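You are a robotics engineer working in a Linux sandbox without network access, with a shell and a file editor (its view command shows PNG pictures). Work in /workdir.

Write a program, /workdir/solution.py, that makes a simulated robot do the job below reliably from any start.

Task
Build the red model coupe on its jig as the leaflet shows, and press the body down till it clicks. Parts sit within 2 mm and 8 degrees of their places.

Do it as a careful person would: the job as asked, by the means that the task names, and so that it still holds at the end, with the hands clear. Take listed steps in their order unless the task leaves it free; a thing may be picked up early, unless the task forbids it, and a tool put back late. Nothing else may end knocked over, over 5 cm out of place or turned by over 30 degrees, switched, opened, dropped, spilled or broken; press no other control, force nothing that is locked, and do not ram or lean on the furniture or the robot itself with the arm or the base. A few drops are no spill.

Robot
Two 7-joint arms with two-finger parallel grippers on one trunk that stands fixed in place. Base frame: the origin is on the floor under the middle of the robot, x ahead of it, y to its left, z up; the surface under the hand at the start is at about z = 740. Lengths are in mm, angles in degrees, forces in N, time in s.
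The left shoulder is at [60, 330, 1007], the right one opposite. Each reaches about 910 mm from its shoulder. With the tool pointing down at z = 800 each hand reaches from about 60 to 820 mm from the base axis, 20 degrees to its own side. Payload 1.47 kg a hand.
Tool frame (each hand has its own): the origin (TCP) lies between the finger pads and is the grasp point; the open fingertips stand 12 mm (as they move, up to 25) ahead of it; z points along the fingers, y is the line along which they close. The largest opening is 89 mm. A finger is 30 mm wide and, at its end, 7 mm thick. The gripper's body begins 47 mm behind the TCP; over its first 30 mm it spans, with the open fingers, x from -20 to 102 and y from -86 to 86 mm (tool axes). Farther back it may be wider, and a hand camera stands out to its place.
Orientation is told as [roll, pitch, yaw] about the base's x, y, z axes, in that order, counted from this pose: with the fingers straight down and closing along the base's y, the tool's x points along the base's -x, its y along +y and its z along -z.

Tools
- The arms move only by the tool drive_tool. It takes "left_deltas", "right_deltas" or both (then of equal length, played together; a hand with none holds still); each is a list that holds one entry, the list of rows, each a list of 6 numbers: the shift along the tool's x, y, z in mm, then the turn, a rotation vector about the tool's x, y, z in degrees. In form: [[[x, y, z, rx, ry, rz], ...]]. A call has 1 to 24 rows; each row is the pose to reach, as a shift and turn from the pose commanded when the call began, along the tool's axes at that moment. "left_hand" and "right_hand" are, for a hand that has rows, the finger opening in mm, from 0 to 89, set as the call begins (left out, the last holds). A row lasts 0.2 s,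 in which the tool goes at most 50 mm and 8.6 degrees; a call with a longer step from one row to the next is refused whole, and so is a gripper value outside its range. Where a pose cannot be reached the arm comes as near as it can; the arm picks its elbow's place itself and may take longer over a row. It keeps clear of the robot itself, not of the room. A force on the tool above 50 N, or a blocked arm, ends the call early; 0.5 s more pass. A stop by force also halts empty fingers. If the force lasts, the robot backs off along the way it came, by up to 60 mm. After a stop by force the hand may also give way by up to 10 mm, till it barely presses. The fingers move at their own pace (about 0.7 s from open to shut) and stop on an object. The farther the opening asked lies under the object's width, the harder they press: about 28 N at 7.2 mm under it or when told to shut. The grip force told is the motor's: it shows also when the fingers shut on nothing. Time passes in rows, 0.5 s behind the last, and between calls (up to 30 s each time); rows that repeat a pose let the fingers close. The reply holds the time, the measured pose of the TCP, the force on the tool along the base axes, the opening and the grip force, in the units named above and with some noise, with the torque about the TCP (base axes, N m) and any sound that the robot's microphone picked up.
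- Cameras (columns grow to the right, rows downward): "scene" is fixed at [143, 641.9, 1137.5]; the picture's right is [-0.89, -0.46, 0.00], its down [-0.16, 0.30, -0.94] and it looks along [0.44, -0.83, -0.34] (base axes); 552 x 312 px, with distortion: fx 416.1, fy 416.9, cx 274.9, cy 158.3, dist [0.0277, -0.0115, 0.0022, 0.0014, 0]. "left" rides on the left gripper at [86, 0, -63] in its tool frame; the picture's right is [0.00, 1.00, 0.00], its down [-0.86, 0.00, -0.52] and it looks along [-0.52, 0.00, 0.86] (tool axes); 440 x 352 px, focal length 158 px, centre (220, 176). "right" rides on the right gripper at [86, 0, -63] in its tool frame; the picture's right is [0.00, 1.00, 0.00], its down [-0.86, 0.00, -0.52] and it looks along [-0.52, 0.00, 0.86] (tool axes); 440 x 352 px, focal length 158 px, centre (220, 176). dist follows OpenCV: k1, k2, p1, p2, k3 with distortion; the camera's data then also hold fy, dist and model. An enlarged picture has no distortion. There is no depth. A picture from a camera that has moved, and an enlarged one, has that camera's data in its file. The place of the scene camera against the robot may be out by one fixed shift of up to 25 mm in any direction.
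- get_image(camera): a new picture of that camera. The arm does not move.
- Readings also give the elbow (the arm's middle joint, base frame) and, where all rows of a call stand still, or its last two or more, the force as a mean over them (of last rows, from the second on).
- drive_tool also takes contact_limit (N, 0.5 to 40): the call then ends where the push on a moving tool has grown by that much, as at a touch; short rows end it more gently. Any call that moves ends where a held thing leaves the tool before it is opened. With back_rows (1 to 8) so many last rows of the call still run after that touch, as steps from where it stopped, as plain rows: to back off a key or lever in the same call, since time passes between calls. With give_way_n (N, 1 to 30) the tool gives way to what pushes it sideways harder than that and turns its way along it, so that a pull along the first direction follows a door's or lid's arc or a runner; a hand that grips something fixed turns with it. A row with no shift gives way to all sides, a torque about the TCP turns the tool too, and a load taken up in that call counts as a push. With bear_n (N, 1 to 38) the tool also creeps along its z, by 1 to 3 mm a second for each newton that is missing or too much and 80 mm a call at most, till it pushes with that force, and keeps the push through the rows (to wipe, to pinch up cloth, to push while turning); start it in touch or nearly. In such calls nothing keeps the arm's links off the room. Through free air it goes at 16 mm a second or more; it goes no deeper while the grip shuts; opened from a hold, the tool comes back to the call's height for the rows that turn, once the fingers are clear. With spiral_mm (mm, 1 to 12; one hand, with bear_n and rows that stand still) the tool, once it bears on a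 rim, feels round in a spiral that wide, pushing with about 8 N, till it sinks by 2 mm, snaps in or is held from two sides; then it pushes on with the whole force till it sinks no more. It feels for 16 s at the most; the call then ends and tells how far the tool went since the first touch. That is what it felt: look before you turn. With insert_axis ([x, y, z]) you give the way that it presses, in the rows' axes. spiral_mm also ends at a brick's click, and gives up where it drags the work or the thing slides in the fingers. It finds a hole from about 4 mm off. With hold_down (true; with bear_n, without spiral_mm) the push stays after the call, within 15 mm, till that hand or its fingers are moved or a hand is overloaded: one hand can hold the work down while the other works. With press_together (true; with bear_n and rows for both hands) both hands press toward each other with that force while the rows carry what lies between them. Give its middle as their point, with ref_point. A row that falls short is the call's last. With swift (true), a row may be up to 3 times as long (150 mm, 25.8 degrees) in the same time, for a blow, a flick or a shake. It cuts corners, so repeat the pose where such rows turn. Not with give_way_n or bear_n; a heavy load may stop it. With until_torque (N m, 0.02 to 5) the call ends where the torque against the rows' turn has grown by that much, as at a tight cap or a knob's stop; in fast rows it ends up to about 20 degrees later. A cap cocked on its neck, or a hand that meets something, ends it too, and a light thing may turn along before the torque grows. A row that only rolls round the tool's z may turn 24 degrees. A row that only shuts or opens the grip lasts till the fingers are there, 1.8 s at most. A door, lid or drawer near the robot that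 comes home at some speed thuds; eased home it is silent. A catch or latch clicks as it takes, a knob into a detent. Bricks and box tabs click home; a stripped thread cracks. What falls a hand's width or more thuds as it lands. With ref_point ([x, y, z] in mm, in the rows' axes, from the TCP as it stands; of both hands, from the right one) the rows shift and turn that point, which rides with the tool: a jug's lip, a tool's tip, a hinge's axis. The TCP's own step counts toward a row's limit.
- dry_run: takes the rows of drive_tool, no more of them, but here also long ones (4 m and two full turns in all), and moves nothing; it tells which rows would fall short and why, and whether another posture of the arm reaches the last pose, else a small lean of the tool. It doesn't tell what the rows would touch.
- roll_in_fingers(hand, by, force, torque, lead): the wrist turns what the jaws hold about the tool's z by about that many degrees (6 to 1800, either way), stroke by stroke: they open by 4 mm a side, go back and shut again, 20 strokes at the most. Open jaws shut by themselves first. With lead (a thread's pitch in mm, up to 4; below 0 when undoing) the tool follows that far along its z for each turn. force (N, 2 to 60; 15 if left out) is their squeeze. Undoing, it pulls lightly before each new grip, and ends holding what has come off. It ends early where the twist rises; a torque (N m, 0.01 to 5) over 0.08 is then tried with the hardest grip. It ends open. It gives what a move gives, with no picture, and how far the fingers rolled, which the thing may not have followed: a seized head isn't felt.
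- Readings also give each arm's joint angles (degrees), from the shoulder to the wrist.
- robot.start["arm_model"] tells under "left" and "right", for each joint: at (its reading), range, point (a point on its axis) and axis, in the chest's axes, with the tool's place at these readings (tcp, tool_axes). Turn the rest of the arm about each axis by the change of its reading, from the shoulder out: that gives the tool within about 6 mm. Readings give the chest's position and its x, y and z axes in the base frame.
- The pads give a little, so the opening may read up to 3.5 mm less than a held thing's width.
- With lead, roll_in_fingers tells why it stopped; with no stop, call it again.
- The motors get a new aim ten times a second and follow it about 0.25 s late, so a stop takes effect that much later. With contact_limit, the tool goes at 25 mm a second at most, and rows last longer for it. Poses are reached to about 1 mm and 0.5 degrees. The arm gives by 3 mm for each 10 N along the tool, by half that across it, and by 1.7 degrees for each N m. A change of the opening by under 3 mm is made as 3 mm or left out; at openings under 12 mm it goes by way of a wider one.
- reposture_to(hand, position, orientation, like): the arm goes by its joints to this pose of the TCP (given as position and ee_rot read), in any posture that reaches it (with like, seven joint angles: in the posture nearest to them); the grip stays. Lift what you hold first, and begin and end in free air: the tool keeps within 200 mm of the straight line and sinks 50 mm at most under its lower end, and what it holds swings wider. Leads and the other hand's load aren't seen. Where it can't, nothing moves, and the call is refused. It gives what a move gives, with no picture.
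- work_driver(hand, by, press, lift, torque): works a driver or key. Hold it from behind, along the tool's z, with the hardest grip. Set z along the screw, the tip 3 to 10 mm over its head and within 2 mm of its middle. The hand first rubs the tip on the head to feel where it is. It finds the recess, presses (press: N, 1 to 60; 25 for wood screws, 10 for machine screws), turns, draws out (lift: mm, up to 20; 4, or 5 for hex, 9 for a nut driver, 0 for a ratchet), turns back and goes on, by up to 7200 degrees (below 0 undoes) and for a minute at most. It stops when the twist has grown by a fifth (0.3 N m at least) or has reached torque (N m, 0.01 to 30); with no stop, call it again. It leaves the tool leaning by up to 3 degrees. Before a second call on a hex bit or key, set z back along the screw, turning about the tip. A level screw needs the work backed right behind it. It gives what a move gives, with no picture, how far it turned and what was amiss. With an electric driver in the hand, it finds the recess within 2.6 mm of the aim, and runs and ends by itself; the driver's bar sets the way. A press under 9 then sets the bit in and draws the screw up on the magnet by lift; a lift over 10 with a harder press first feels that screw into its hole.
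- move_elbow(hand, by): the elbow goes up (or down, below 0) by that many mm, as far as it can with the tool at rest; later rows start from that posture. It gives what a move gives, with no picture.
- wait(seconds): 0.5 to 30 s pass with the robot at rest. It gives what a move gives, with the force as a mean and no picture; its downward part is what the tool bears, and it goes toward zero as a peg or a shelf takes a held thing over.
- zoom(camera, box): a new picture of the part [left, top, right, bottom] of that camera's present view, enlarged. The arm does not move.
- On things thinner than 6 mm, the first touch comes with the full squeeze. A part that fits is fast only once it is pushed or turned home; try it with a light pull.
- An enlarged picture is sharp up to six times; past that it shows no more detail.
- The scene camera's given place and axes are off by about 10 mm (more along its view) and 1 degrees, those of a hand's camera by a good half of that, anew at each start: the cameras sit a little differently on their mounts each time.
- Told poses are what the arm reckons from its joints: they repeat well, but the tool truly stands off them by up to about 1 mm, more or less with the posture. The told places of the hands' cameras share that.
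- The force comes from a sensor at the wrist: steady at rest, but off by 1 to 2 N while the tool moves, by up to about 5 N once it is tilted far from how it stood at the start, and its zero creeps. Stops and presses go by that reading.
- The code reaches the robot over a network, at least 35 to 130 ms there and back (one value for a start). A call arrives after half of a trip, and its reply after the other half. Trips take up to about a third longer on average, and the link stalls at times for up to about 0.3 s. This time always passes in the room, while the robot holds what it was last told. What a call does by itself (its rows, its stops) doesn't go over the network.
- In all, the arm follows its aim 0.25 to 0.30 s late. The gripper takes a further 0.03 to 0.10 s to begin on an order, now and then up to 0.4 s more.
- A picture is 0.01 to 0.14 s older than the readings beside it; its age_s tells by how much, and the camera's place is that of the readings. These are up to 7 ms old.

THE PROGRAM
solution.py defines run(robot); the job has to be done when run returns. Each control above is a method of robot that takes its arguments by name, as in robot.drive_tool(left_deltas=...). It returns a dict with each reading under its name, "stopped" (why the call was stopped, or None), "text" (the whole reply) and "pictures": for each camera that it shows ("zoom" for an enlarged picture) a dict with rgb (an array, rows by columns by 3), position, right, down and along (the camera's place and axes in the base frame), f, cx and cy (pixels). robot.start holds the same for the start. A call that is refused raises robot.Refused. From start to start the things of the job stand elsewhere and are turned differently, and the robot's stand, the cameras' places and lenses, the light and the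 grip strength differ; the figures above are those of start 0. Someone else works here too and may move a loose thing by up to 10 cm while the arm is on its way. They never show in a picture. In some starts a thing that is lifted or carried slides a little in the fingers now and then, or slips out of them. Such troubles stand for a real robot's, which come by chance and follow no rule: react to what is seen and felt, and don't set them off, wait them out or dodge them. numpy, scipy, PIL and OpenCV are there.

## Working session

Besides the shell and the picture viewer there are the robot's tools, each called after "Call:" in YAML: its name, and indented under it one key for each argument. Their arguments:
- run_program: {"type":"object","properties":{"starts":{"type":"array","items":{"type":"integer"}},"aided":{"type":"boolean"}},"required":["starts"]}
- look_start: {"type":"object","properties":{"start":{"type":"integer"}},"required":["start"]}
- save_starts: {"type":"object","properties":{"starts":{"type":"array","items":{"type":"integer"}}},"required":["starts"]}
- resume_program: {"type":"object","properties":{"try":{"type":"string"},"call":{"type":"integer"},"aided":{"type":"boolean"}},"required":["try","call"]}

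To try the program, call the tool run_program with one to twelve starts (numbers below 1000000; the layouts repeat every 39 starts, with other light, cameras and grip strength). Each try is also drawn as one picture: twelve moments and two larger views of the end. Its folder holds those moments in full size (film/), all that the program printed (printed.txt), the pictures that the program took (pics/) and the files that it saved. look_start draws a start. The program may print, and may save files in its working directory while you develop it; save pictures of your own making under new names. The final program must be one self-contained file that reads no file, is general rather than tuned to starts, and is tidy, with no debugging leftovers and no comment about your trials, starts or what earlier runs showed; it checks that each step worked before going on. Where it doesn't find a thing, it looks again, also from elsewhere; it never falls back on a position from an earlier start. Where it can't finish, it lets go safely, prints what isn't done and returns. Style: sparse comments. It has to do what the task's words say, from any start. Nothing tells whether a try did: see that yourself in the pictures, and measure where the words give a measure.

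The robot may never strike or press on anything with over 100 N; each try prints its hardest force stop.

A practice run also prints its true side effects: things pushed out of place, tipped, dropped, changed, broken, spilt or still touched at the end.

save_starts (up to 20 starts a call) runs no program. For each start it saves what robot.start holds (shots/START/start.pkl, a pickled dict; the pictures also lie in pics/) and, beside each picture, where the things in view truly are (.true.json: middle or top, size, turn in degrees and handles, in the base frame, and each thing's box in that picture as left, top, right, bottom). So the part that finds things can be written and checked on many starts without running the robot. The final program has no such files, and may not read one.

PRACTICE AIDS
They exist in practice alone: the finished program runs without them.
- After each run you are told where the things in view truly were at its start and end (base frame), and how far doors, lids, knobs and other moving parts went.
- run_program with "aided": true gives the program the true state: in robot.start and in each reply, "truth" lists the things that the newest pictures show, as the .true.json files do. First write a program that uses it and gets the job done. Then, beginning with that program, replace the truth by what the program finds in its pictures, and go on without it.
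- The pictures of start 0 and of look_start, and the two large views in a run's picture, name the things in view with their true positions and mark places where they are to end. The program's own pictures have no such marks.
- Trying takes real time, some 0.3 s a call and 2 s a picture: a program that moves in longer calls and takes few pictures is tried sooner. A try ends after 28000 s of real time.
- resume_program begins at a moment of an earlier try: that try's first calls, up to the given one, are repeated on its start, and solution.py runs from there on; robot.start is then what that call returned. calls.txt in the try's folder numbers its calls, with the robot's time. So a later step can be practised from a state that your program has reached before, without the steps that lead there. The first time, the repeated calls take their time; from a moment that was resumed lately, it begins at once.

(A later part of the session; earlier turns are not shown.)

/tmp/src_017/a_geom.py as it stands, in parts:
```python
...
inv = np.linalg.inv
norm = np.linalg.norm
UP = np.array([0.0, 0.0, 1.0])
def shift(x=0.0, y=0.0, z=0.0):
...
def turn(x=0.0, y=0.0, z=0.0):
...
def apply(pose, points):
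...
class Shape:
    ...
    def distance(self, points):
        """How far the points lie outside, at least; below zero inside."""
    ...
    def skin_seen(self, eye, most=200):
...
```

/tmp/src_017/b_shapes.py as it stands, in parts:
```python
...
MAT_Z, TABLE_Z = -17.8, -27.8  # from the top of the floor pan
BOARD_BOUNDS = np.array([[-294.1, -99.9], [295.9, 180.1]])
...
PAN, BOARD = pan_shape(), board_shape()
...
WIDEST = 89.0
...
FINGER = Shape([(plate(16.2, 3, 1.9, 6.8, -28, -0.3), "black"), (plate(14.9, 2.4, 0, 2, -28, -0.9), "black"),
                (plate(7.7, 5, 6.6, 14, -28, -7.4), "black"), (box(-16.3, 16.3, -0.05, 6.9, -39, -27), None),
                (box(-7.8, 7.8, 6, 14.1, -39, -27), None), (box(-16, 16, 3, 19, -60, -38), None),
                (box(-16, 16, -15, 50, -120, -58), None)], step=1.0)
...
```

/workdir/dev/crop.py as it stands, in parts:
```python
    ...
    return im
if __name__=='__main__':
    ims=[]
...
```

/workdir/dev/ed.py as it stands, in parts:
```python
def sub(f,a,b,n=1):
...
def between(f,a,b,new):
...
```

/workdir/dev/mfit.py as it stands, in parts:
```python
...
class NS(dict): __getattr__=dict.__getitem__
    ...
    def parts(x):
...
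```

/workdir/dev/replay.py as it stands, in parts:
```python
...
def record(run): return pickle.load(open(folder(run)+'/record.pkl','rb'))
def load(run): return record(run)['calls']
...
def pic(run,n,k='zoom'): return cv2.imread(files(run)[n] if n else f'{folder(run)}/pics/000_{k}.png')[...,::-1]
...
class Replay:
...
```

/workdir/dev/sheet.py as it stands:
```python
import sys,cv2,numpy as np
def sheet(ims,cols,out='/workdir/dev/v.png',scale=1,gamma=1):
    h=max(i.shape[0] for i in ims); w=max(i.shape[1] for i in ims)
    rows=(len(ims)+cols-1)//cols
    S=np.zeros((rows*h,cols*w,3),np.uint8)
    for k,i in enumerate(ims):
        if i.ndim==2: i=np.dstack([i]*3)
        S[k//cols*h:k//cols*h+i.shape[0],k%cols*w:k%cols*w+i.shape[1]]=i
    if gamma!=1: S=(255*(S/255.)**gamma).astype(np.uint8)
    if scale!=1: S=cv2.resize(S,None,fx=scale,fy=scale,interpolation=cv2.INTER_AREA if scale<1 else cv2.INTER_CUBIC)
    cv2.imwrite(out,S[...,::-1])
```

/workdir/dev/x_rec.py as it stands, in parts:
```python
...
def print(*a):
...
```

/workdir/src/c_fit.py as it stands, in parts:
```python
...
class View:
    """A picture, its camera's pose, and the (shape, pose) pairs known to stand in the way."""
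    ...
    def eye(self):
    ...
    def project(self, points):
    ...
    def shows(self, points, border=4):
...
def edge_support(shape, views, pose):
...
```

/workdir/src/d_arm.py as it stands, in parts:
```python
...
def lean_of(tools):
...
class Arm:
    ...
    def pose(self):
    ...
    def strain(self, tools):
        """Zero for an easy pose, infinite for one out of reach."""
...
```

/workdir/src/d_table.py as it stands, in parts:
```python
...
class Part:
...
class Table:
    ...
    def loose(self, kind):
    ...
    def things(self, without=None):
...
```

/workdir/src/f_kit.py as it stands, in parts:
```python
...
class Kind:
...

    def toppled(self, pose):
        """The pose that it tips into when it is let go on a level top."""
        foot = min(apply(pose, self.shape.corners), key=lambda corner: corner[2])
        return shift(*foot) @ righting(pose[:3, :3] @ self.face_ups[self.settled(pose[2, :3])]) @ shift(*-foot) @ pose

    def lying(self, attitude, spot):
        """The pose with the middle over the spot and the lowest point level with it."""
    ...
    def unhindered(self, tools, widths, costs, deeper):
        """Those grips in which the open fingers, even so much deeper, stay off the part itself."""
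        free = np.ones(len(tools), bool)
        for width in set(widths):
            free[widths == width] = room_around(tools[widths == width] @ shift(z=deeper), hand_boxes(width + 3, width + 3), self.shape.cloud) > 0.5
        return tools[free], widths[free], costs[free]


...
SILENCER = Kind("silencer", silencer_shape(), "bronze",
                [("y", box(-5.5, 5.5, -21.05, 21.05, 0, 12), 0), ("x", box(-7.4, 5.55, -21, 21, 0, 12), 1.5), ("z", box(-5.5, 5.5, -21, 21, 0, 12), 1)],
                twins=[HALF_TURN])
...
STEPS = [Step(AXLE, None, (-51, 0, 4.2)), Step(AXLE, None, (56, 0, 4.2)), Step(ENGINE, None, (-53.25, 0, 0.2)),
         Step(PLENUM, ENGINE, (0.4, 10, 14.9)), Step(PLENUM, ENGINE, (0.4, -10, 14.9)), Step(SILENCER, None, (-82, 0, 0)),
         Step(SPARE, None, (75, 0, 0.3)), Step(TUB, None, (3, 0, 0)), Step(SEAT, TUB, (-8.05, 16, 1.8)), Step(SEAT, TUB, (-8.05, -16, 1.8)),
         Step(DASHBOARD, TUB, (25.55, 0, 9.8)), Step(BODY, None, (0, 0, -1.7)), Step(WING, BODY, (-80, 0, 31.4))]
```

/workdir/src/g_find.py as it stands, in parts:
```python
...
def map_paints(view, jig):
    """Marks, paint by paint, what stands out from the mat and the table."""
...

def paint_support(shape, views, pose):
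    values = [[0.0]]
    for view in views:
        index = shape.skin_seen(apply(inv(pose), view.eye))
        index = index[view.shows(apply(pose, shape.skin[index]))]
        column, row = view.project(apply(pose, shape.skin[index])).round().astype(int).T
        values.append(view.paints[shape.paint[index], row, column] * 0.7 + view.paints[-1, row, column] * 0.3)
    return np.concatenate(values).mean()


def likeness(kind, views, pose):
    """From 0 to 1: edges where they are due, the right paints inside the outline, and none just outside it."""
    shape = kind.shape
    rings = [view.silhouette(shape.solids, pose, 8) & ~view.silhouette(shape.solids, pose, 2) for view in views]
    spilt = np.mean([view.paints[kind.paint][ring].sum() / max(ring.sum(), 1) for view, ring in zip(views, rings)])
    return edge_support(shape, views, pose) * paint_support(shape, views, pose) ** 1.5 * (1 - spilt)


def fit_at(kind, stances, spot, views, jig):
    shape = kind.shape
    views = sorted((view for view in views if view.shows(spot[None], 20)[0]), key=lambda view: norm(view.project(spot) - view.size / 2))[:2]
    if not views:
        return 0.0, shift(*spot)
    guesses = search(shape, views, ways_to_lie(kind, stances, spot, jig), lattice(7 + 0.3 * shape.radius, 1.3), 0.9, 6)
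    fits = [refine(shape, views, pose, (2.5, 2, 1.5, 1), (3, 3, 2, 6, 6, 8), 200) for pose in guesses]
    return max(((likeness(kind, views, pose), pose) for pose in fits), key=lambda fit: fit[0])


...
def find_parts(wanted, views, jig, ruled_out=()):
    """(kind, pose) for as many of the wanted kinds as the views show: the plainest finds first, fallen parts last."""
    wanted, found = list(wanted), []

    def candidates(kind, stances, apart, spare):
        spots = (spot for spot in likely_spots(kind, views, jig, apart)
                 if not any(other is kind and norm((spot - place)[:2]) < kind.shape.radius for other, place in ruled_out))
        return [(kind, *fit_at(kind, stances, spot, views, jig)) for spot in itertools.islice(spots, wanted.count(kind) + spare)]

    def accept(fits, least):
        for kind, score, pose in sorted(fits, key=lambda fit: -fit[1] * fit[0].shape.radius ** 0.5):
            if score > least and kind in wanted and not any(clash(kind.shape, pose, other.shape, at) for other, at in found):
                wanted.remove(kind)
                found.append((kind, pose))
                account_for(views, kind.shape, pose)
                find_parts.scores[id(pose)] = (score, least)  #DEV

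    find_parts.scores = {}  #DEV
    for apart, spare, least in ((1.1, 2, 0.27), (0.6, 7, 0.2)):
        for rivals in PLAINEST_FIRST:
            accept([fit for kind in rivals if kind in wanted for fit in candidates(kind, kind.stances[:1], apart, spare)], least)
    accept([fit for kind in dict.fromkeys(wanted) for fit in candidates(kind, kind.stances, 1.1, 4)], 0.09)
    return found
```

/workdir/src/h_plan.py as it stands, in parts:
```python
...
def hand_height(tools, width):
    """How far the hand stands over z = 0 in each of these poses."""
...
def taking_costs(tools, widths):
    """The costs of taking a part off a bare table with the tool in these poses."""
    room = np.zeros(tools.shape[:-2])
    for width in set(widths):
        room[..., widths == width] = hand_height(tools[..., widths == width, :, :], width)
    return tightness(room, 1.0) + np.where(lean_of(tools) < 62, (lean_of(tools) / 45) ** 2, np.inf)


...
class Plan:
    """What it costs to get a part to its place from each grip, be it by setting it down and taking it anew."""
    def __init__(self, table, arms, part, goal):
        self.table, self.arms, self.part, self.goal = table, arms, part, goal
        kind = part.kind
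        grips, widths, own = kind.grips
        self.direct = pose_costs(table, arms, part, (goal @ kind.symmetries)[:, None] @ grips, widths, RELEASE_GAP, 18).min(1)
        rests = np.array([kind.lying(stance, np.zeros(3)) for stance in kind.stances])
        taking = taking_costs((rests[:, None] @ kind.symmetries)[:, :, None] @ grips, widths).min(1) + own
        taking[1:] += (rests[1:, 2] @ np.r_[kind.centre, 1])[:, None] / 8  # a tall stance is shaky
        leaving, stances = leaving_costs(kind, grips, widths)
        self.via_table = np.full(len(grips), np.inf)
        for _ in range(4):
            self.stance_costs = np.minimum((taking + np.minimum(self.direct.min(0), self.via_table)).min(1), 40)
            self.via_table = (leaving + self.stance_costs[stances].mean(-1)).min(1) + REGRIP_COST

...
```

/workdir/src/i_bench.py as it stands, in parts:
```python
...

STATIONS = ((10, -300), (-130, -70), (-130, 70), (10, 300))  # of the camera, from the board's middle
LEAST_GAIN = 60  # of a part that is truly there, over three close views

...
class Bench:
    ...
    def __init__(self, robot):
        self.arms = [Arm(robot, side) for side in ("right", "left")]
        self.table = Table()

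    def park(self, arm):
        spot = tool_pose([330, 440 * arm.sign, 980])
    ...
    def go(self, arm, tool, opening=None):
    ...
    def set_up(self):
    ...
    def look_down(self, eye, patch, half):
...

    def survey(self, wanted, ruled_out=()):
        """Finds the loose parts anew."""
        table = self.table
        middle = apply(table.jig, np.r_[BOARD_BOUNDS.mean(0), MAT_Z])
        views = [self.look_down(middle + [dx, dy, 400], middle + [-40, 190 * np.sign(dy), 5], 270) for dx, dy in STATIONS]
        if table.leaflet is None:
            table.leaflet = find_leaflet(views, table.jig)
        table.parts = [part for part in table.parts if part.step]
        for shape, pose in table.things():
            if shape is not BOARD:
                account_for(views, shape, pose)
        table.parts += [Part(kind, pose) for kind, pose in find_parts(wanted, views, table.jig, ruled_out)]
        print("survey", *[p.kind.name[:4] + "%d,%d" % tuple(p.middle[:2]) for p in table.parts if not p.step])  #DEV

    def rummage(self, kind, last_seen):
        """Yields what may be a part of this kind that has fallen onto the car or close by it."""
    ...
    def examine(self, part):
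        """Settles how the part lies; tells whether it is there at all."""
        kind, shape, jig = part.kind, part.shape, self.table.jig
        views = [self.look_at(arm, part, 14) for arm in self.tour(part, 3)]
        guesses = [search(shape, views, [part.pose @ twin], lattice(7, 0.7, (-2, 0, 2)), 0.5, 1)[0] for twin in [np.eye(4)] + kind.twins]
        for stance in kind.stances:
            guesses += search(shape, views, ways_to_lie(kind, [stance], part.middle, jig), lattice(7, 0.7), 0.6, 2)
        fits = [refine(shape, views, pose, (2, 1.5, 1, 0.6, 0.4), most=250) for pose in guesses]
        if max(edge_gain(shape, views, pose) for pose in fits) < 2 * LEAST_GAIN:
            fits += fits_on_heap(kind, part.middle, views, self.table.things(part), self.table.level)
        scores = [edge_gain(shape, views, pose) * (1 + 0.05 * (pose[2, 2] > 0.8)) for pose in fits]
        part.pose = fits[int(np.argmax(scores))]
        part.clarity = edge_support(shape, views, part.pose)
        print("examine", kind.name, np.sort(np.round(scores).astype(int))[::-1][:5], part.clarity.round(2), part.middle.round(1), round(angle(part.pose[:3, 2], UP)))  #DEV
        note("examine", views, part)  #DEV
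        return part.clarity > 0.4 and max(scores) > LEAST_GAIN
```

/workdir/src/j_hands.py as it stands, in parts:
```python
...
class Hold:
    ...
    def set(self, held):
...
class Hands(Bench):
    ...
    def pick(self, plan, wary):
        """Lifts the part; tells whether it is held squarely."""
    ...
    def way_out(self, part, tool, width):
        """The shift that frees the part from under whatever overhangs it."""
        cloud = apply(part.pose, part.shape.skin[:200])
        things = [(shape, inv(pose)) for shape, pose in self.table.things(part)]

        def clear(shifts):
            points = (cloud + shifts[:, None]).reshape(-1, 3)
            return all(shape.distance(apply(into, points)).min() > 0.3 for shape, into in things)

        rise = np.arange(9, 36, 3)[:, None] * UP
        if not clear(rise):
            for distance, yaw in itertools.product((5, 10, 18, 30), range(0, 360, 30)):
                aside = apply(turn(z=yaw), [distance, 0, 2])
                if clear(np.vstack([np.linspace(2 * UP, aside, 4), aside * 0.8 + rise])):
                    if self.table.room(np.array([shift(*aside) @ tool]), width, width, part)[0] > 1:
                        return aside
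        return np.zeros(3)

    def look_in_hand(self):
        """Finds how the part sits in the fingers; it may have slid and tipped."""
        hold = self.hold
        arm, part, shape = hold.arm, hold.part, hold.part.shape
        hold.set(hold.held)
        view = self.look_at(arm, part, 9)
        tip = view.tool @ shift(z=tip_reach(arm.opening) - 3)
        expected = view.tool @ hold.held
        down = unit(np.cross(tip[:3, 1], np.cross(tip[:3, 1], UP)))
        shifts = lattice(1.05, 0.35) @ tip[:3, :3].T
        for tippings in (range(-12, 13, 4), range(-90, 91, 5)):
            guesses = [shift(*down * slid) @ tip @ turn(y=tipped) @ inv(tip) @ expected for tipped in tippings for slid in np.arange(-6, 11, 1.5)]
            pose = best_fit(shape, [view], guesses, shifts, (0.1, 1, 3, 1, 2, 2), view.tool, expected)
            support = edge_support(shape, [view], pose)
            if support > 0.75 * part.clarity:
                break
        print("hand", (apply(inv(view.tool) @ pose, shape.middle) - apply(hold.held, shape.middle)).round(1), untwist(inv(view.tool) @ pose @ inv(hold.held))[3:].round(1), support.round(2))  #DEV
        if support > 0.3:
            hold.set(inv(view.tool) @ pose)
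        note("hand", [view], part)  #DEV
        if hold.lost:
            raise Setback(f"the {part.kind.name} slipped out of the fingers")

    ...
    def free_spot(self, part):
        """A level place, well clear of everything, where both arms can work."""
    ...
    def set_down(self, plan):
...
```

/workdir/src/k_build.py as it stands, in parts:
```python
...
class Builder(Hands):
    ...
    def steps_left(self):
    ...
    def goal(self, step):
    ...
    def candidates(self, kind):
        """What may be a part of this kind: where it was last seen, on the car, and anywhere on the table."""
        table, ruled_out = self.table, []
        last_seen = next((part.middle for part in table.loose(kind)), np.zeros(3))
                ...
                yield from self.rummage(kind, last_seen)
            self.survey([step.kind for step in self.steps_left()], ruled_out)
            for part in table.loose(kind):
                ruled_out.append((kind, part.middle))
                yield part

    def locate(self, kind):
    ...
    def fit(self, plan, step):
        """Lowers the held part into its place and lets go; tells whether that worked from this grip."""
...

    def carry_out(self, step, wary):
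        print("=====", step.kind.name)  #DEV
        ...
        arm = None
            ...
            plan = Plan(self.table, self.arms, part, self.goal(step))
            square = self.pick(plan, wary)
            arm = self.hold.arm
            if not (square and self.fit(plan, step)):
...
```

```bash
cd /workdir && python3 dev/brief.py 022 80; grep -A100 "===== silencer" runs/022_start11/log.txt | grep -E "examine|survey" | tr -s ' ' | cut -c1-130; grep survey runs/022_start11/log.txt | head -1
```

```text
## 022_start6
[287] ===== silencer
   [306] set down 4.7 [400. 20. 739.] 0.0
[509] ===== dashboard
   [522] Trying again: the dashboard has moved.
[522] ===== dashboard
   [620] check dashb [-0.4 -0.1 0.4 0.2 -0.3 -0.3] 0.65 base [ 0.5 -0.1 0. ]
   [629] check wheel [ 0.3 -0.4 -0.7 0. 0. 0.2] 0.62 base [-0.1 -0.1 -0.2]
   [636] check wheel [ 0.1 0.7 -0.5 -0.1 -0. -0.1] 0.6 base [-0.3 -0.1 -0.2]
   [644] check engin [ 0.3 -0.9 -0.3 -2.6 0.1 1.4] 0.6 base [-0.3 -0.1 -0.2]
   [651] check plenu [ 0.1 -0.4 0.2 1.5 -0.1 -0.6] 0.78 base [ 0.1 -0. -0. ]
   [660] check plenu [ 0.3 0.3 -0.6 1.8 -0.2 -1. ] 0.8 base [-0.2 -0.1 -0.2]
   [667] check silen [ 0.7 0.3 -0.6 0.3 -0.4 0.6] 0.68 base [-0.1 0.2 -0.2]
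   [677] check spare [ 0.1 -0.1 -0.2 -0.8 -1.5 -0. ] 0.63 base [-0.4 0.2 0.2]
   [685] check tub [ 0.3 -0. -0.1 0. -0.2 -0.3] 0.69 base [-0.3 -0.2 -0.6]
   [694] check seat [-0.1 -0.1 -0.3 -0.4 -0.3 0.6] 0.59 base [-0.4 -0.1 -0.3]
   [701] check seat [-0.1 -0.3 -0.2 -0.1 -0.4 -0.3] 0.58 base [-0.3 -0.1 -0.5]
   [709] check dashb [-0.3 -0.2 0. 0.1 -0.1 -0.1] 0.62 base [-0. -0.1 0.3]
## 022_start11
[178] ===== engine
   [208] feel sank 6.5 [-0.2 -0.5] [-1. -0.4 4.9]
[222] ===== plenum
   [240] Trying again: the plenum has moved.
[382] ===== silencer
   [604] Not done: no silencer was found. Still to be fitted: silencer, spare wheel
## 022_start15
[38] ===== wheel set
   [116] hand [-0.2 0. 3.1] [-0.2 4.1 -0.1] 0.75
[133] ===== wheel set
   [157] hand [-0.2 -0.1 3.1] [-0.6 -0.8 -0.3] 0.71
[367] ===== tub
   [389] hand [-0.3 0.1 3.9] [-0.3 3.1 -0.3] 0.71
[403] ===== seat
   [424] hand [-1. 0. 2.9] [-0.1 -1.2 0.1] 0.69
[475] ===== dashboard
   [512] check dashb [-0.3 -0.1 0.3 -0.1 -0.5 -0.5] 0.64 base [-0.3 -0.4 -0.3]
   [520] check wheel [-0.1 -0.3 -0.2 -0.1 -0. 0.1] 0.68 base [-0.3 -0.4 -0.1]
   [529] check wheel [ 0.2 -0.2 -0.3 -0. 0. -0.3] 0.6 base [ 0.1 0.1 -0.1]
   [536] check engin [-0.4 0.3 -0. 0.5 1.1 0.5] 0.66 base [-0.2 -0.2 -0.3]
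   [542] check plenu [ 0.1 -0.1 0.5 -1.2 -1.1 0.5] 0.83 base [-0.2 0. -0.5]
   [548] check plenu [-0.4 0.1 0.3 -1.2 -1.1 0. ] 0.79 base [-0. -0.2 -0.1]
   [555] check silen [ 0.2 -0.2 -0. -0.1 0.3 0.3] 0.78 base [-0.3 -0.2 0.2]
   [560] check spare [-0.2 0. -0.2 -0.8 -0.2 0. ] 0.72 base [-0.1 0. 0.2]
   [566] check tub [ 0.2 0.2 -0. 0.1 -0.2 -0.3] 0.73 base [-0.2 -0.3 -0.2]
   [571] check seat [-0.3 -0.4 -0.3 -0.3 -0.2 0. ] 0.65 base [-0.2 -0.2 0.1]
   [578] check seat [-0.4 -0. -0.1 -0.3 -0.3 0.2] 0.66 base [-0.3 -0.3 0.1]
   [584] check dashb [-0.2 -0.2 0.3 0.1 0.5 -0.5] 0.68 base [-0.2 -0.2 0.2]
[584] ===== body
   [607] hand [ 1. -0.3 -5.2] [-0.1 0.5 0.4] 0.37
   [607] set down 5.0 [401. -4. 739.] 0.0
## 022_start19
[135] ===== wheel set
   [156] hand [-0.5 -0.1 0.2] [ 0.8 13.4 0.2] 0.72
[287] ===== silencer
   [304] set down 4.7 [400. 6. 739.] 0.0
[473] ===== seat
   [502] hand [ 0.4 -0.1 -1.1] [-0.1 8.2 -1. ] 0.63
   [502] miss 0.0 [ 0.2 0.1 0.7 -0.2 -8.5 1. ] [0.2 0.3 0.8]
   [506] hand [-0.4 0.1 1. ] [-0.1 -6.7 0.6] 0.62
   [512] hand [ 0.4 -0.1 -0.9] [ 0.3 7.1 -0.6] 0.65
   [512] miss 0.0 [ 0.5 0.1 1.4 0.2 -7.1 0.2] [-0.1 -0.2 1.7]
   [515] hand [-0.4 0.1 0.9] [-0.2 -6.4 0.6] 0.62
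   [520] miss 0.0 [ 0.2 -0.6 1.4 -0. -2. -0.2] [-0.2 0.4 0.4]
[530] ===== dashboard
   [567] check dashb [-0.3 -0.3 0.4 -0.1 -0.6 0.5] 0.64 base [ 0. -0.5 -0.2]
   [576] check wheel [-0.1 0. -0.1 -0.1 -0. -0. ] 0.66 base [-0. 0.1 -0.5]
   [583] check wheel [ 0.3 -0.5 0.5 -1.1 0. 0.5] 0.14 base [-0.1 -0.7 -0.1]
   [594] check wheel [-1.6 2.6 4.2 0.3 -0. 0.6] 0.16 base [-0.1 -0.4 -0.2]
   [616] check engin [-0.4 0.4 0. 0.1 0.6 0.3] 0.63 base [-0.1 0.1 -0.4]
   [623] check plenu [-0.3 -0.2 0.4 -0.9 0. 1.1] 0.77 base [-0. 0.1 -0.4]
   [630] check plenu [-0.3 -0.4 0.2 -1. -0.6 0.3] 0.8 base [-0. -0.1 -0.5]
   [637] check silen [ 0.2 -0.2 -0.1 -0.1 0.2 -0.3] 0.7 base [0.1 0.2 0.1]
   [645] check spare [ 0.3 0.3 0.4 -1.1 0.6 0. ] 0.68 base [-0.1 -0.1 0.1]
   [653] check tub [ 0.3 -0.3 -0.1 -0.3 -0.3 -0.1] 0.71 base [-0.4 0.2 -0.3]
   [662] check seat [-0.2 0.1 -0.1 0.1 0. -0.9] 0.61 base [-0.3 0. -0.3]
   [669] check seat [ 0.3 -0.3 -0.2 0.2 -0.4 0.2] 0.65 base [-0.2 0.2 -0.5]
   [678] check dashb [-0.3 -0.3 0.2 0. -0.3 0.4] 0.69 base [ 0.1 -0.3 0.3]
[678] ===== wheel set
   [747] check wheel [-0.4 -0.6 0.1 -0.3 -0. -0.2] 0.54 base [ 0.1 -0. 0.2]
   [754] check wheel [-0. -0.2 -0.2 -0. -0. -0.1] 0.67 base [ 0.1 -0.1 -0.3]
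   [761] check wheel [-0.3 -0.7 -0.2 -0.2 -0. -0.1] 0.64 base [ 0.1 -0. 0. ]
   [769] check engin [-0.7 -0. -0.5 -0.1 0.6 0.6] 0.62 base [ 0. -0.1 -0. ]
   [776] check plenu [-0.3 -0.2 0.3 -0.8 -0.4 1.1] 0.8 base [ 0.2 -0. 0.1]
   [783] check plenu [-0.3 -0.4 0.4 -0.7 0.2 0.1] 0.78 base [ 0.3 -0.2 0.2]
   [789] check silen [ 0.3 -0.3 0.1 -0.1 -0.3 -0.4] 0.71 base [ 0.1 0.1 -0.1]
   [799] check spare [-0. -0.2 -0.2 -1.1 0.2 0. ] 0.72 base [0.2 0.1 0.2]
   [806] check tub [ 0.1 -0.2 0.1 -0.1 -0.1 0. ] 0.69 base [-0. 0.2 -0.7]
   [813] check seat [-0.3 -0.2 -0.2 -0. -0.2 0. ] 0.62 base [-0. -0.1 -0.6]
   [820] check seat [ 0.3 -0.3 -0.3 -0.5 0. 0. ] 0.6 base [-0. 0.3 -0.4]
   [828] check dashb [-0.3 -0.2 0.4 -0.2 -0. 0.4] 0.63 base [0.2 0.1 0.1]
[392] examine silencer [11 9 4 2 -6] 0.38 [541.1 112.5 746.7] 128
[443] survey body773,-171 tub773,-382 dash543,-464 spar531,-323 seat553,-140 seat767,-477 wing662,-383 sile542,115
[455] examine silencer [33 17 5 1 1] 0.44 [539.9 111.6 745.8] 149
[527] survey body773,-171 tub773,-382 dash543,-464 spar531,-323 seat553,-140 seat767,-477 wing661,-383 sile542,91
[540] examine silencer [25 21 9 8 3] 0.41 [541.2 93.9 746.7] 128
[592] survey body773,-170 tub773,-382 dash543,-464 spar531,-323 seat767,-477 seat553,-140 wing661,-383 sile542,24
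[604] examine silencer [ 8 -7 -9 -17 -21] 0.37 [540.2 27.7 745.7] 149
[94] survey body773,-170 tub773,-381 dash543,-463 spar531,-322 seat553,-140 seat766,-476 engi509,-88 wing661,-382 whee642,18 whee607,144 plen734,119 plen737,4 sile541,115
```

```bash
cd /workdir/dev && dmesg 2>/dev/null | grep -i "killed process" | tail -8 | cut -c1-150; cat replay.py | head -50; NV=3 C=5 S=270 N=10 python3 crop.py 022_start19 check,examine wheel 577-610
```

```text
import sys,pickle,glob,cv2,json,numpy as np
sys.path[:0]=['/workdir/src','/workdir/dev']
np.set_printoptions(suppress=True,linewidth=200,legacy='1.25')
from sheet import sheet
def folder(run):
    run=str(run)
    return sorted(glob.glob(f'/workdir/runs/{run}' if '_' in run else f'/workdir/runs/*_start{run}'))[-1]
def record(run): return pickle.load(open(folder(run)+'/record.pkl','rb'))
def load(run): return record(run)['calls']
import functools
@functools.cache
def files(run):
    z=sorted(glob.glob(folder(run)+'/pics/*_zoom.png'),key=lambda f:int(f.split('/')[-1].split('_')[0]))
    return dict(zip([i for i,c in enumerate(load(run)) if c[0]=='zoom'],z))
def pic(run,n,k='zoom'): return cv2.imread(files(run)[n] if n else f'{folder(run)}/pics/000_{k}.png')[...,::-1]
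class End(BaseException): pass
class Replay:
    replay=True
    class Refused(Exception): pass
    def __init__(s,run,stop=None):
        s.run=run; s.L=load(run)[:stop]; s.n=0; s.start=s.get(0)
    def get(s,n):
        rep=dict(s.L[n][2])
        rep['pictures']={k:dict(p,rgb=pic(s.run,n,k)) for k,p in rep['pictures'].items()}
        return rep
    def __getattr__(s,name):
        def call(**kw):
            s.n+=1
            if s.n>=len(s.L) or s.L[s.n][0]!=name: raise End(s.n,name)
            if 'refused' in s.L[s.n][2]: raise s.Refused(s.L[s.n][2]['refused'])
            return s.get(s.n)
        return call
def overlay(v,items,gamma=.7,s=1,flip=False,text=None):
    from c_fit import Edges,apply
    im=(255*(v.rgb/255.)**gamma).astype('u1'); im=cv2.resize(im,None,fx=s,fy=s,interpolation=cv2.INTER_CUBIC)
    for sh,T in items:
        e=Edges(sh,v,T,.6,3000); px=(v.project(apply(T,e.points))+.5)*s-.5
        ok=e.weights(e.offset,max(.6*e.scale,2))/np.maximum(e.length,1e-3)>.2
        for q,o in zip(px,ok): im[int(round(q[1])):int(round(q[1]))+1+(s>1.4),int(round(q[0])):int(round(q[0]))+1+(s>1.4)]=(0,255,255) if o else (255,0,255)
    im=np.ascontiguousarray(im[::-1,::-1]) if flip else im
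    if text: cv2.putText(im,text,(3,14),0,.5,(0,0,0),3); cv2.putText(im,text,(3,14),0,.5,(255,255,0),1)
    return im
8
```

View /workdir/dev/v.png

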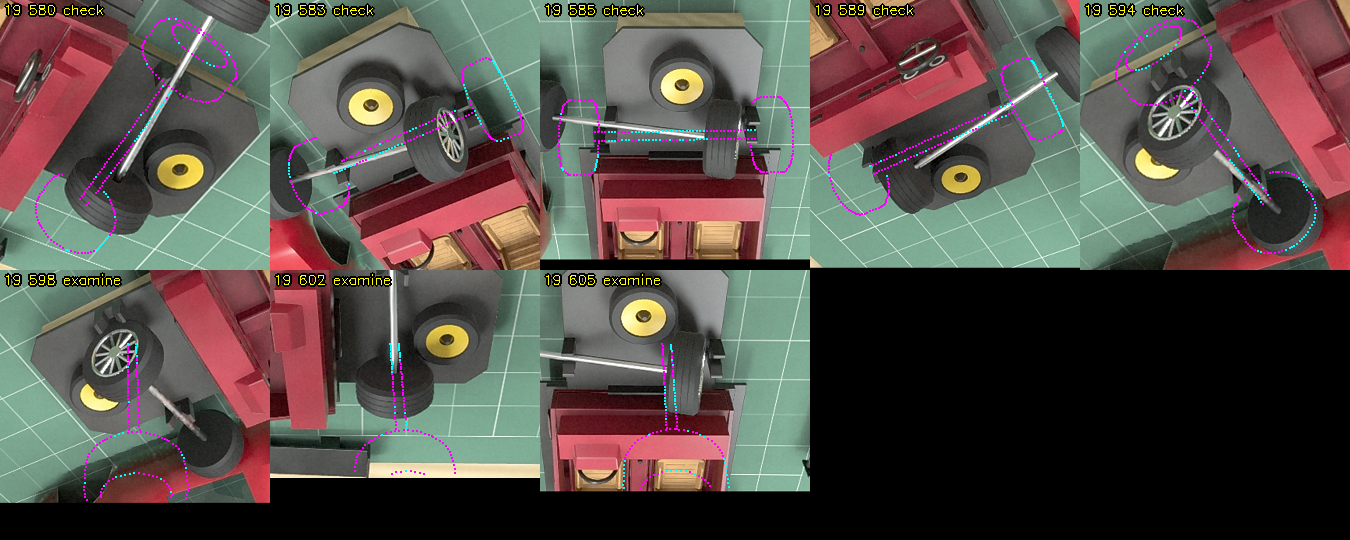

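```bash
cd /workdir/dev && cat > watch.py <<'E'
"""watch.py RUN x y z(jig frame) half from to [step]: crops of all pictures that show the point"""
from notes import *
run=sys.argv[1]; R=record(run); jig=R['notes'][0]['jig']; p=apply(jig,list(map(float,sys.argv[2:5]))); half=float(sys.argv[5]); ims=[]; last=-99
for i in range(int(sys.argv[6]),min(int(sys.argv[7]),len(R['calls']))):
    if R['calls'][i][0]!='zoom' or i<last+int(sys.argv[8]): continue
    v=View(dict(R['calls'][i][2]['pictures']['zoom'],rgb=pic(run,i)),np.eye(4))
    if not v.shows(p[None],10)[0]: continue
    last=i; c=v.project(p); s=100/(half*v.focal/apply(inv(v.pose),p)[2])
    im=cv2.warpAffine((255*(v.rgb/255.)**.7).astype('u1'),np.array([[s,0,100-s*c[0]],[0,s,100-s*c[1]]]),(200,200))
    cv2.putText(im,str(i),(3,14),0,.5,(255,255,0),1); ims.append(im)
print(len(ims)); sheet(ims[:14],7)
E
python3 watch.py 022_start19 56 0 4 55 160 580 12; grep "=====" ../runs/022_start19/log.txt | tr '\n' ' '
```

```text
8
[40] ===== wheel set [135] ===== wheel set [172] ===== engine [211] ===== plenum [250] ===== plenum [287] ===== silencer [311] ===== silencer [352] ===== spare wheel [398] ===== tub [436] ===== seat [473] ===== seat [530] ===== dashboard [678] ===== wheel set [828] ===== body [968] ===== wing 
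```

View /workdir/dev/v.png

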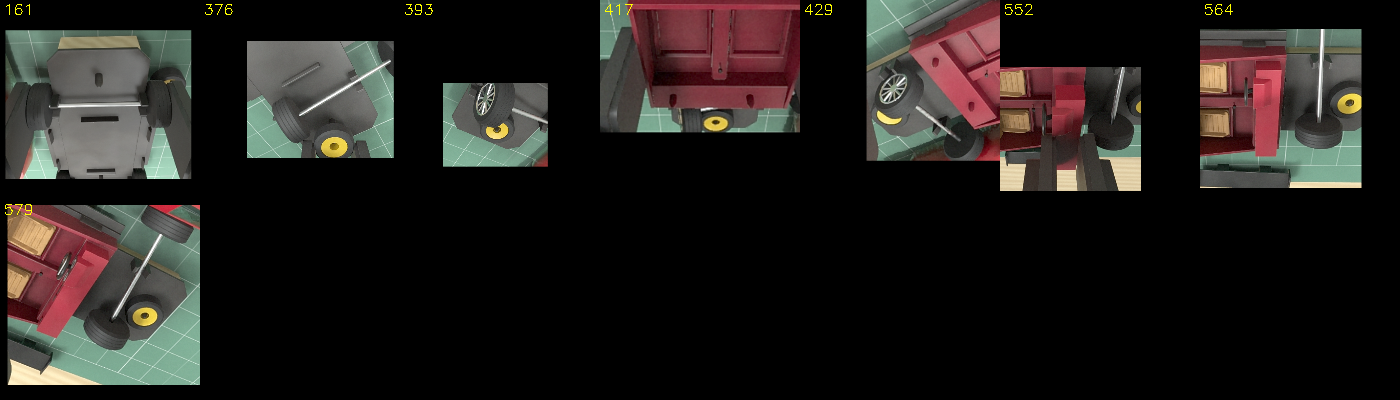

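```bash
cd /workdir/dev && ./lg 022_start19 352 380 110 | grep -v straight; python3 calls.py 022_start19 367 375 | cut -c1-170; ./lg 022_start19 828 968 110 | grep -v straight
```

```text
[352] check silen [-0.1 -0.1 0. -0.2 0.2 -0.1] 0.76 base [ 0. -0.3 -0.4]
[352] ===== spare wheel
[365] examine spare wheel [170 170 98 -9 -14] 0.78 [535. -47.6 753.4] 1
[365] pick right cost 2.5 w22 lean 1 spare 0.0 True
[370] pre [ 0.2 -0.2 0. ] 0.84
[373] grip 21.3 22.0 [0.3 0.4 0. ] [-0.3 -0.1 0.5]
[377] sight [ 0.3 0.9 -0. ] 84 0.57
[378] hand [ 0. -0.2 0.2] [ 0.5 -2. 0.7] 0.77
367 repos r 1 [0 0 0 0 0 0] {'hand': 'right'} [515.8, -77.4, 894.9] [-0.2, -40.1, -89.9] [-0.4, -0.2, 1.0] 88.9 0.1 None 
368 drive r 20 [80.9  4.2 50.  30.  31.7 85.2] {'right_hand': 28.0} [519.9, -48.0, 804.0] [0.5, 0.6, -179.0] [0.1, 0.1, 0.4] 27.7 0.1 None 
371 drive r 7 [ 0.2  0.1 12.  -0.   0.  -0. ] {'contact_limit': 4.0} [520.4, -48.1, 791.7] [0.5, 0.6, -179.0] [0.1, 0.1, 0.7] 27.7 0.1 None 
372 drive r 14 [ 0. -0. 16.  0.  0. -0.] {'contact_limit': 4.0} [520.2, -47.8, 775.7] [0.5, 0.6, -179.0] [-0.3, -0.1, 0.4] 27.7 0.0 None 
373 drive r 2 [ 0. -0.  0.  0.  0. -0.] {'right_hand': 14.0} [520.2, -47.7, 775.8] [0.5, 0.6, -179.0] [-0.3, -0.1, 0.5] 21.3 18.1 None 
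374 drive r 8 [  0.2   0.2 -14.    0.    0.   -0. ] {'contact_limit': 12.0} [520.1, -47.6, 789.3] [0.5, 0.6, -179.0] [0.0, 0.0, 0.1] 21.3 18.6 None 
375 drive r 15 [ 51.7  34.8 -20.    0.9  -0.3 -59. ] {} [572.7, -81.0, 810.7] [0.1, 0.1, -120.1] [0.4, -0.2, 0.2] 21.3 18.2 None 
[828] check dashb [-0.3 -0.2 0.4 -0.2 -0. 0.4] 0.63 base [0.2 0.1 0.1]
[828] ===== body
[843] examine body [ -94 -101 -104 -107 -107] 0.24 [682.2 0.7 776.8] 166
[896] survey body676,-59 wing495,-9
[910] examine body [358 357 357 -74 -84] 0.56 [676.5 -60.4 768.9] 0
[910] pick right cost 0.8 w80 lean 0 spare 0.0 True
[915] pre [-0. 0.1 0. ] 0.6
[918] grip 77.5 79.6 [ 0.4 -0. 0. ] [-0.1 0.6 0.3]
[922] sight [0. 0. 0.] 0 0.0
[923] hand [-0.2 -0.2 -0.6] [ 0.1 -0.2 0.2] 0.63
[928] said ['stopped in row 15 (right hand): touch'] [-0.2 0.5 0.8]
[929] hand [-0. 0.1 -0. ] [-0.1 -0.2 -0. ] 0.64
[929] miss 0.0 [-0. 0. 2.6 0.1 -0.2 0.2] [-0.2 0.5 0.8]
[940] check body [-0.3 -0.2 1.6 -0. -0.2 0.7] 0.58 base [0. 0. 0.]
[960] said ['heard: snap'] [-1.6 -1.1 25.1]
[960] press right [-2. -1.6 25.1] snap [ 0.3 0. -1.1]
[968] check body [ 0.6 -0.3 0.3 -0.4 -0.3 0.3] 0.58 base [-0.2 0. 0. ]
[968] ===== wing
```

```bash
cd /workdir/dev && cat > sv.py <<'E'
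"""sv.py RUN...: replays set-up and first survey; caches the overviews in /tmp/sv"""
from replay import *
import resource,os,time
mem=lambda:resource.getrusage(resource.RUSAGE_SELF).ru_maxrss//1024
m=[mem()]
import k_build,i_bench
from k_build import *
m.append(mem()); os.makedirs('/workdir/dev/sv',exist_ok=True)
for run in sys.argv[1:]:
    V=[]; o=i_bench.map_paints
    def mp(v,jig):
        s=v.source; pk=lambda v:dict(rgb=v.rgb,f=v.focal,cx=v.centre[0]+.5,cy=v.centre[1]+.5,position=v.pose[:3,3],right=v.pose[:3,0],down=v.pose[:3,1],along=v.pose[:3,2])
        V.append((pk(v),pk(s),[p for _,p in s.blockers])); m.append(mem()); o(v,jig); m.append(mem())
    i_bench.map_paints=mp
    b=Builder(Replay(run)); b.set_up(); m.append(mem()); b.survey([s.kind for s in STEPS]); m.append(mem()); i_bench.map_paints=o
    pickle.dump((b.table.jig,V),open(f'/workdir/dev/sv/{run}.pkl','wb'))
    for s in STEPS[3],STEPS[6]: Plan(b.table,b.arms,b.table.loose(s.kind)[0],b.goal(s)); m.append(mem())
print(m)
E
python3 sv.py 022_start11 | cut -c1-200; ls *.py | tr '\n' ' '; ls /tmp/*.pkl /workdir/dev/*.pkl 2>/dev/null | wc -l; ls ../runs | cut -c1-3 | uniq -c | tr -s ' \n' ' '
cat > t22.py <<'E'
from replay import *
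from k_build import *
def load_sv(run):
    jig,L=pickle.load(open(f'/workdir/dev/sv/{run}.pkl','rb')); V=[]
    for a,b,f in L:
        v=View(a,np.eye(4)); v.source=View(b,np.eye(4)); v.source.blockers=[(FINGER,p) for p in f]; map_paints(v,jig); V.append(v)
    return jig,V
if __name__=='__main__':
    jig,V=load_sv('022_start11'); p=np.array([681,189,746.]); ims=[]
    for v in V:
        if v.shows(p[None],40)[0]:
            c=v.project(p).astype(int); w=np.s_[c[1]-55:c[1]+55,c[0]-55:c[0]+55]
            ims+=[cv2.resize(x,(220,220)) for x in (v.rgb[w],np.dstack([v.paints[2][w]*255]*3).astype('u1'),np.dstack([v.paints[-1][w]*255]*3).astype('u1'))]
    sheet(ims,6)
    s,P=fit_at(SILENCER,SILENCER.stances[:1],p,V,jig); print(s,apply(P,SILENCER.shape.middle),edge_support(SILENCER.shape,V[2:],P),paint_support(SILENCER.shape,V[2:],P))
E
python3 t22.py
```

```text
  straight right [   7.  -50.    0.  119.  -34.   98. -173.] [  40.  -30.  -24.  121.  -12.   86. -161.] [ 0.   0.7  0.5 -0.1  0.1 -0.2] None
cal left [-1.4 -2.3 -8.4  0.   0.1 -0.1] 0.23 0.48 0.57
  straight left [42. 43.  0. 72. 24. 66. 41.] [ 52.  40. -16.  72.  11.  64.  36.] [ 0.3 -0.1  0.2  0.2  0.  -0. ] None
  straight right [ 25.  32.   0.  90.  -2.  68. -75.] [ 35.  29. -10.  89. -16.  70. -67.] [ 0.1  0.2  0.3  0.1 -0.2 -0. ] None
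cal right [-0.3  3.6 -8.6 -0.8  0.6 -1. ] 0.15 0.43 0.62
  straight right [-2. 33.  0. 54. 16. 98. 88.] [  8.  30. -15.  54.   2.  97.  85.] [ 0.3 -0.3  0.4 -0.1  0.1  0. ] None
survey body773,-170 tub773,-381 dash543,-463 spar531,-322 seat553,-140 seat766,-476 engi509,-88 wing661,-382 whee642,18 whee607,144 plen734,119 plen737,4 sile541,115
[43, 139, 192, 254, 255, 305, 305, 354, 354, 404, 404, 492, 492, 940]
brief.py build.py cal0.py cal1.py calls.py crop.py e.py ed.py elb.py m1.py m2.py m3.py m4.py m5.py mfit.py mkres.py notes.py ortho.py replay.py scene.py shapefit.py sheet.py show.py st1.py st2.py sv.py t1.py t10.py t2.py t20.py t21.py t22.py t23.py t3.py t4.py t5.py t6.py t7.py t8.py t9.py tr.py trk.py watch.py x_base.py x_creep.py x_probe.py x_rec.py x_srv.py x_state.py x_survey.py x_t.py 16
 1 002 1 003 1 004 1 005 2 006 6 007 10 008 1 009 1 010 1 011 1 012 2 013 1 014 4 015 1 016 8 017 1 018 1 019 1 020 1 021 11 022 0.13761644092766953 [683.56595018 189.88695053 745.00333212] 0.5536807452415288 0.4154286384942081
```

View /workdir/dev/v.png

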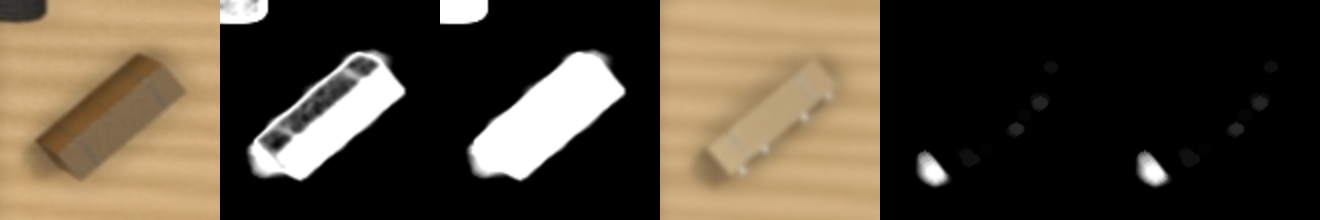

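```bash
cd /workdir/dev && cat tr.py | head -20; cat > e.py <<'E'
from ed import *
between('g_find.py','def paint_support','def likeness','''def paint_support(shape, views, pose):
    """The view that shows the paint best counts most, since a shiny part may mirror the table."""
    values = []
    for view in views:
        index = shape.skin_seen(apply(inv(pose), view.eye))
        index = index[view.shows(apply(pose, shape.skin[index]))]
        column, row = view.project(apply(pose, shape.skin[index])).round().astype(int).T
        values.append(view.paints[shape.paint[index], row, column] * 0.7 + view.paints[-1, row, column] * 0.3)
    shares = [some.sum() / (len(some) + 2) for some in [np.concatenate(values)] + values]
    return (shares[0] + max(shares)) / 2


''')
sub('g_find.py','''    return max(((likeness(kind, views, pose), pose) for pose in fits), key=lambda fit: fit[0])''',
'''    return max(((likeness(kind, views, pose) * (1 if kind.upright(pose) else 0.75), pose) for pose in fits), key=lambda fit: fit[0])''')
sub('g_find.py',''', 1.1, 4)], 0.09)''',''', 1.1, 4)], 0.06)''')
sub('f_kit.py','''    def toppled(self''','''    def upright(self, pose):
        return (pose @ self.symmetries)[:, 2, 2].max() > 0.8

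    def toppled(self''')
sub('i_bench.py','(pose[2, 2] > 0.8)','kind.upright(pose)')
sub('h_plan.py','''        taking = taking_costs((rests[:, None] @ kind.symmetries)[:, :, None] @ grips, widths).min(1) + own
''','''        taking = np.min([[taking_costs(rest @ symmetry @ grips, widths) for rest in rests] for symmetry in kind.symmetries], axis=0) + own
''')
sub('h_plan.py','''    room = np.zeros(tools.shape[:-2])
    for width in set(widths):
        room[..., widths == width] = hand_height(tools[..., widths == width, :, :], width)''','''    room = np.zeros(len(tools))
    for width in set(widths):
        room[widths == width] = hand_height(tools[widths == width], width)''')
sub('h_plan.py','''    for width in set(widths):
        some = (lean_of(tools) < 66) & (strain.min(0) < np.inf) & (widths == width)
        room[some] = table.room(tools[some], width - 2, min(width + gap, WIDEST), part)''','''    for i, width in itertools.product(range(len(tools)), set(widths)):
        some = (lean_of(tools[i]) < 66) & (strain[:, i].min(0) < np.inf) & (widths == width)
        if some.any():
            room[i, some] = table.room(tools[i, some], width - 2, min(width + gap, WIDEST), part)''')
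between('j_hands.py','''        def clear(shifts):''','    def look_in_hand','''        def rubbing(aside):
            way = np.vstack([np.linspace(0.5 * UP, aside, 5), aside * 0.85 + np.arange(3, 36, 3)[:, None] * UP])
            points = (cloud + way[:, None]).reshape(-1, 3)
            return sum((shape.distance(apply(into, points)) < 0).sum() for shape, into in things) + norm(aside)

        asides = [apply(turn(z=yaw), [distance, 0, 0.8]) for distance in (5, 10, 18, 30) for yaw in range(0, 360, 30)]
        room = self.table.room(np.array([shift(*aside) @ tool for aside in asides]), width, width, part)
        return min([np.zeros(3), *np.array(asides)[room > 1]], key=rubbing)

''')
sub('j_hands.py','''for shape, pose in self.table.things(part)]
''','''for shape, pose in self.table.things(part) if shape is not BOARD]
''')
between('i_bench.py','    def survey(self','        if table.leaflet is None','''    def survey(self, wanted, ruled_out):
        """Finds the loose parts anew, from other places each time."""
        table = self.table
        middle = apply(table.jig, np.r_[BOARD_BOUNDS.mean(0), MAT_Z])
        views = [self.look_down(middle + [dx, dy, 400], middle + [-40, 190 * np.sign(dy), 5], 270) for dx, dy in next(self.stations)]
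''')
sub('i_bench.py','''if not p.step])  #DEV
''','''if not p.step])  #DEV
        return views
''')
sub('i_bench.py','''STATIONS = ((10, -300), (-130, -70), (-130, 70), (10, 300))  # of the camera, from the board's middle
''','''STATIONS = [((10, -300), (-130, -70), (-130, 70), (10, 300)),  # of the camera, from the board's middle
            ((-160, -320), (10, -90), (10, 90), (-160, 320))]
''')
sub('i_bench.py','''        self.table = Table()
''','''        self.table = Table()
        self.stations = itertools.cycle(STATIONS)
''')
sub('k_build.py','''            self.survey([step.kind for step in self.steps_left()], ruled_out)
            for part in table.loose(kind):
                ruled_out.append((kind, part.middle))
                yield part
''','''            views = self.survey([step.kind for step in self.steps_left()], ruled_out)
            for _ in range(3):
                for part in table.loose(kind):
                    ruled_out.append((kind, part.middle))
                    yield part
                table.parts += [Part(*found) for found in find_parts([kind], views, table.jig, ruled_out)]
''')
sub('k_build.py','''    def carry_out(self''','''    def obstacle(self, plan):
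        """A loose part that lies where the plan's part or the fingers have to go."""
        cloud = apply(plan.goal, plan.part.shape.cloud)
        gaps = {part: part.shape.distance(apply(inv(part.pose), cloud)).min() for part in self.table.parts if not part.step and part is not plan.part}
        limit = 1.5 if plan.direct.min() < 8 else 30
        return min((part for part in gaps if gaps[part] < limit and part.middle[2] < self.table.jig[2, 3] + 8), key=gaps.get, default=None)

    def put_aside(self, part, wary):
        if not self.examine(part):
            self.table.parts.remove(part)
            return
        plan = Plan(self.table, self.arms, part, part.kind.lying(np.eye(4), self.free_spot(part)))
        self.pick(plan, wary)
        self.set_down(plan)

    def carry_out(self''')
sub('k_build.py','''            square = self.pick(plan, wary)
''','''            if obstacle := self.obstacle(plan):
                print("note obstacle", obstacle.kind.name)  #DEV
                return self.put_aside(obstacle, wary)
            square = self.pick(plan, wary)
''')
E
python3 e.py && (for r in 017_start1 017_start2 017_start4 017_start5 017_start16 017_start17 015_start0; do python3 sv.py $r 2>&1 | tail -1; done > /tmp/a1 & for r in 020_start7 022_start6 022_start15 022_start19 015_start3 015_start8 017_start11; do python3 sv.py $r 2>&1 | tail -1; done > /tmp/a2; wait; cat /tmp/a1 /tmp/a2)
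```

```text
import json,glob,pickle
def truth(s):
    T={}
    for f in glob.glob(f'/workdir/shots/{s}/pics/*.true.json'):
        for t in json.load(open(f))['things']:
            T[(t['name'],tuple(t['centre']))]=t
    return list(T.values())
if __name__=='__main__':
    for s in range(20):
        st=pickle.load(open(f'/workdir/shots/{s}/start.pkl','rb'))
        print('==',s,st['left_position'],st['right_position'],st['chest position'],st['pictures']['scene']['position'])
        print('; '.join(f"{t['name'].split()[-1] if t['name']!='wheel set' else 'axle'} {int(t['centre'][0])},{int(t['centre'][1])},{int(t['foot_top_z'][0])} y{int(t['yaw'])}"+(f" t{t['tilt']}" if t.get('tilt') else '') for t in sorted(truth(s),key=lambda t:t['name'])))
TypeError: Bench.survey() missing 1 required positional argument: 'ruled_out'
TypeError: Bench.survey() missing 1 required positional argument: 'ruled_out'
TypeError: Bench.survey() missing 1 required positional argument: 'ruled_out'
TypeError: Bench.survey() missing 1 required positional argument: 'ruled_out'
TypeError: Bench.survey() missing 1 required positional argument: 'ruled_out'
TypeError: Bench.survey() missing 1 required positional argument: 'ruled_out'
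replay.End: (3, 'drive_tool')
TypeError: Bench.survey() missing 1 required positional argument: 'ruled_out'
TypeError: Bench.survey() missing 1 required positional argument: 'ruled_out'
TypeError: Bench.survey() missing 1 required positional argument: 'ruled_out'
TypeError: Bench.survey() missing 1 required positional argument: 'ruled_out'
replay.End: (3, 'drive_tool')
replay.End: (10, 'drive_tool')
TypeError: Bench.survey() missing 1 required positional argument: 'ruled_out'
```

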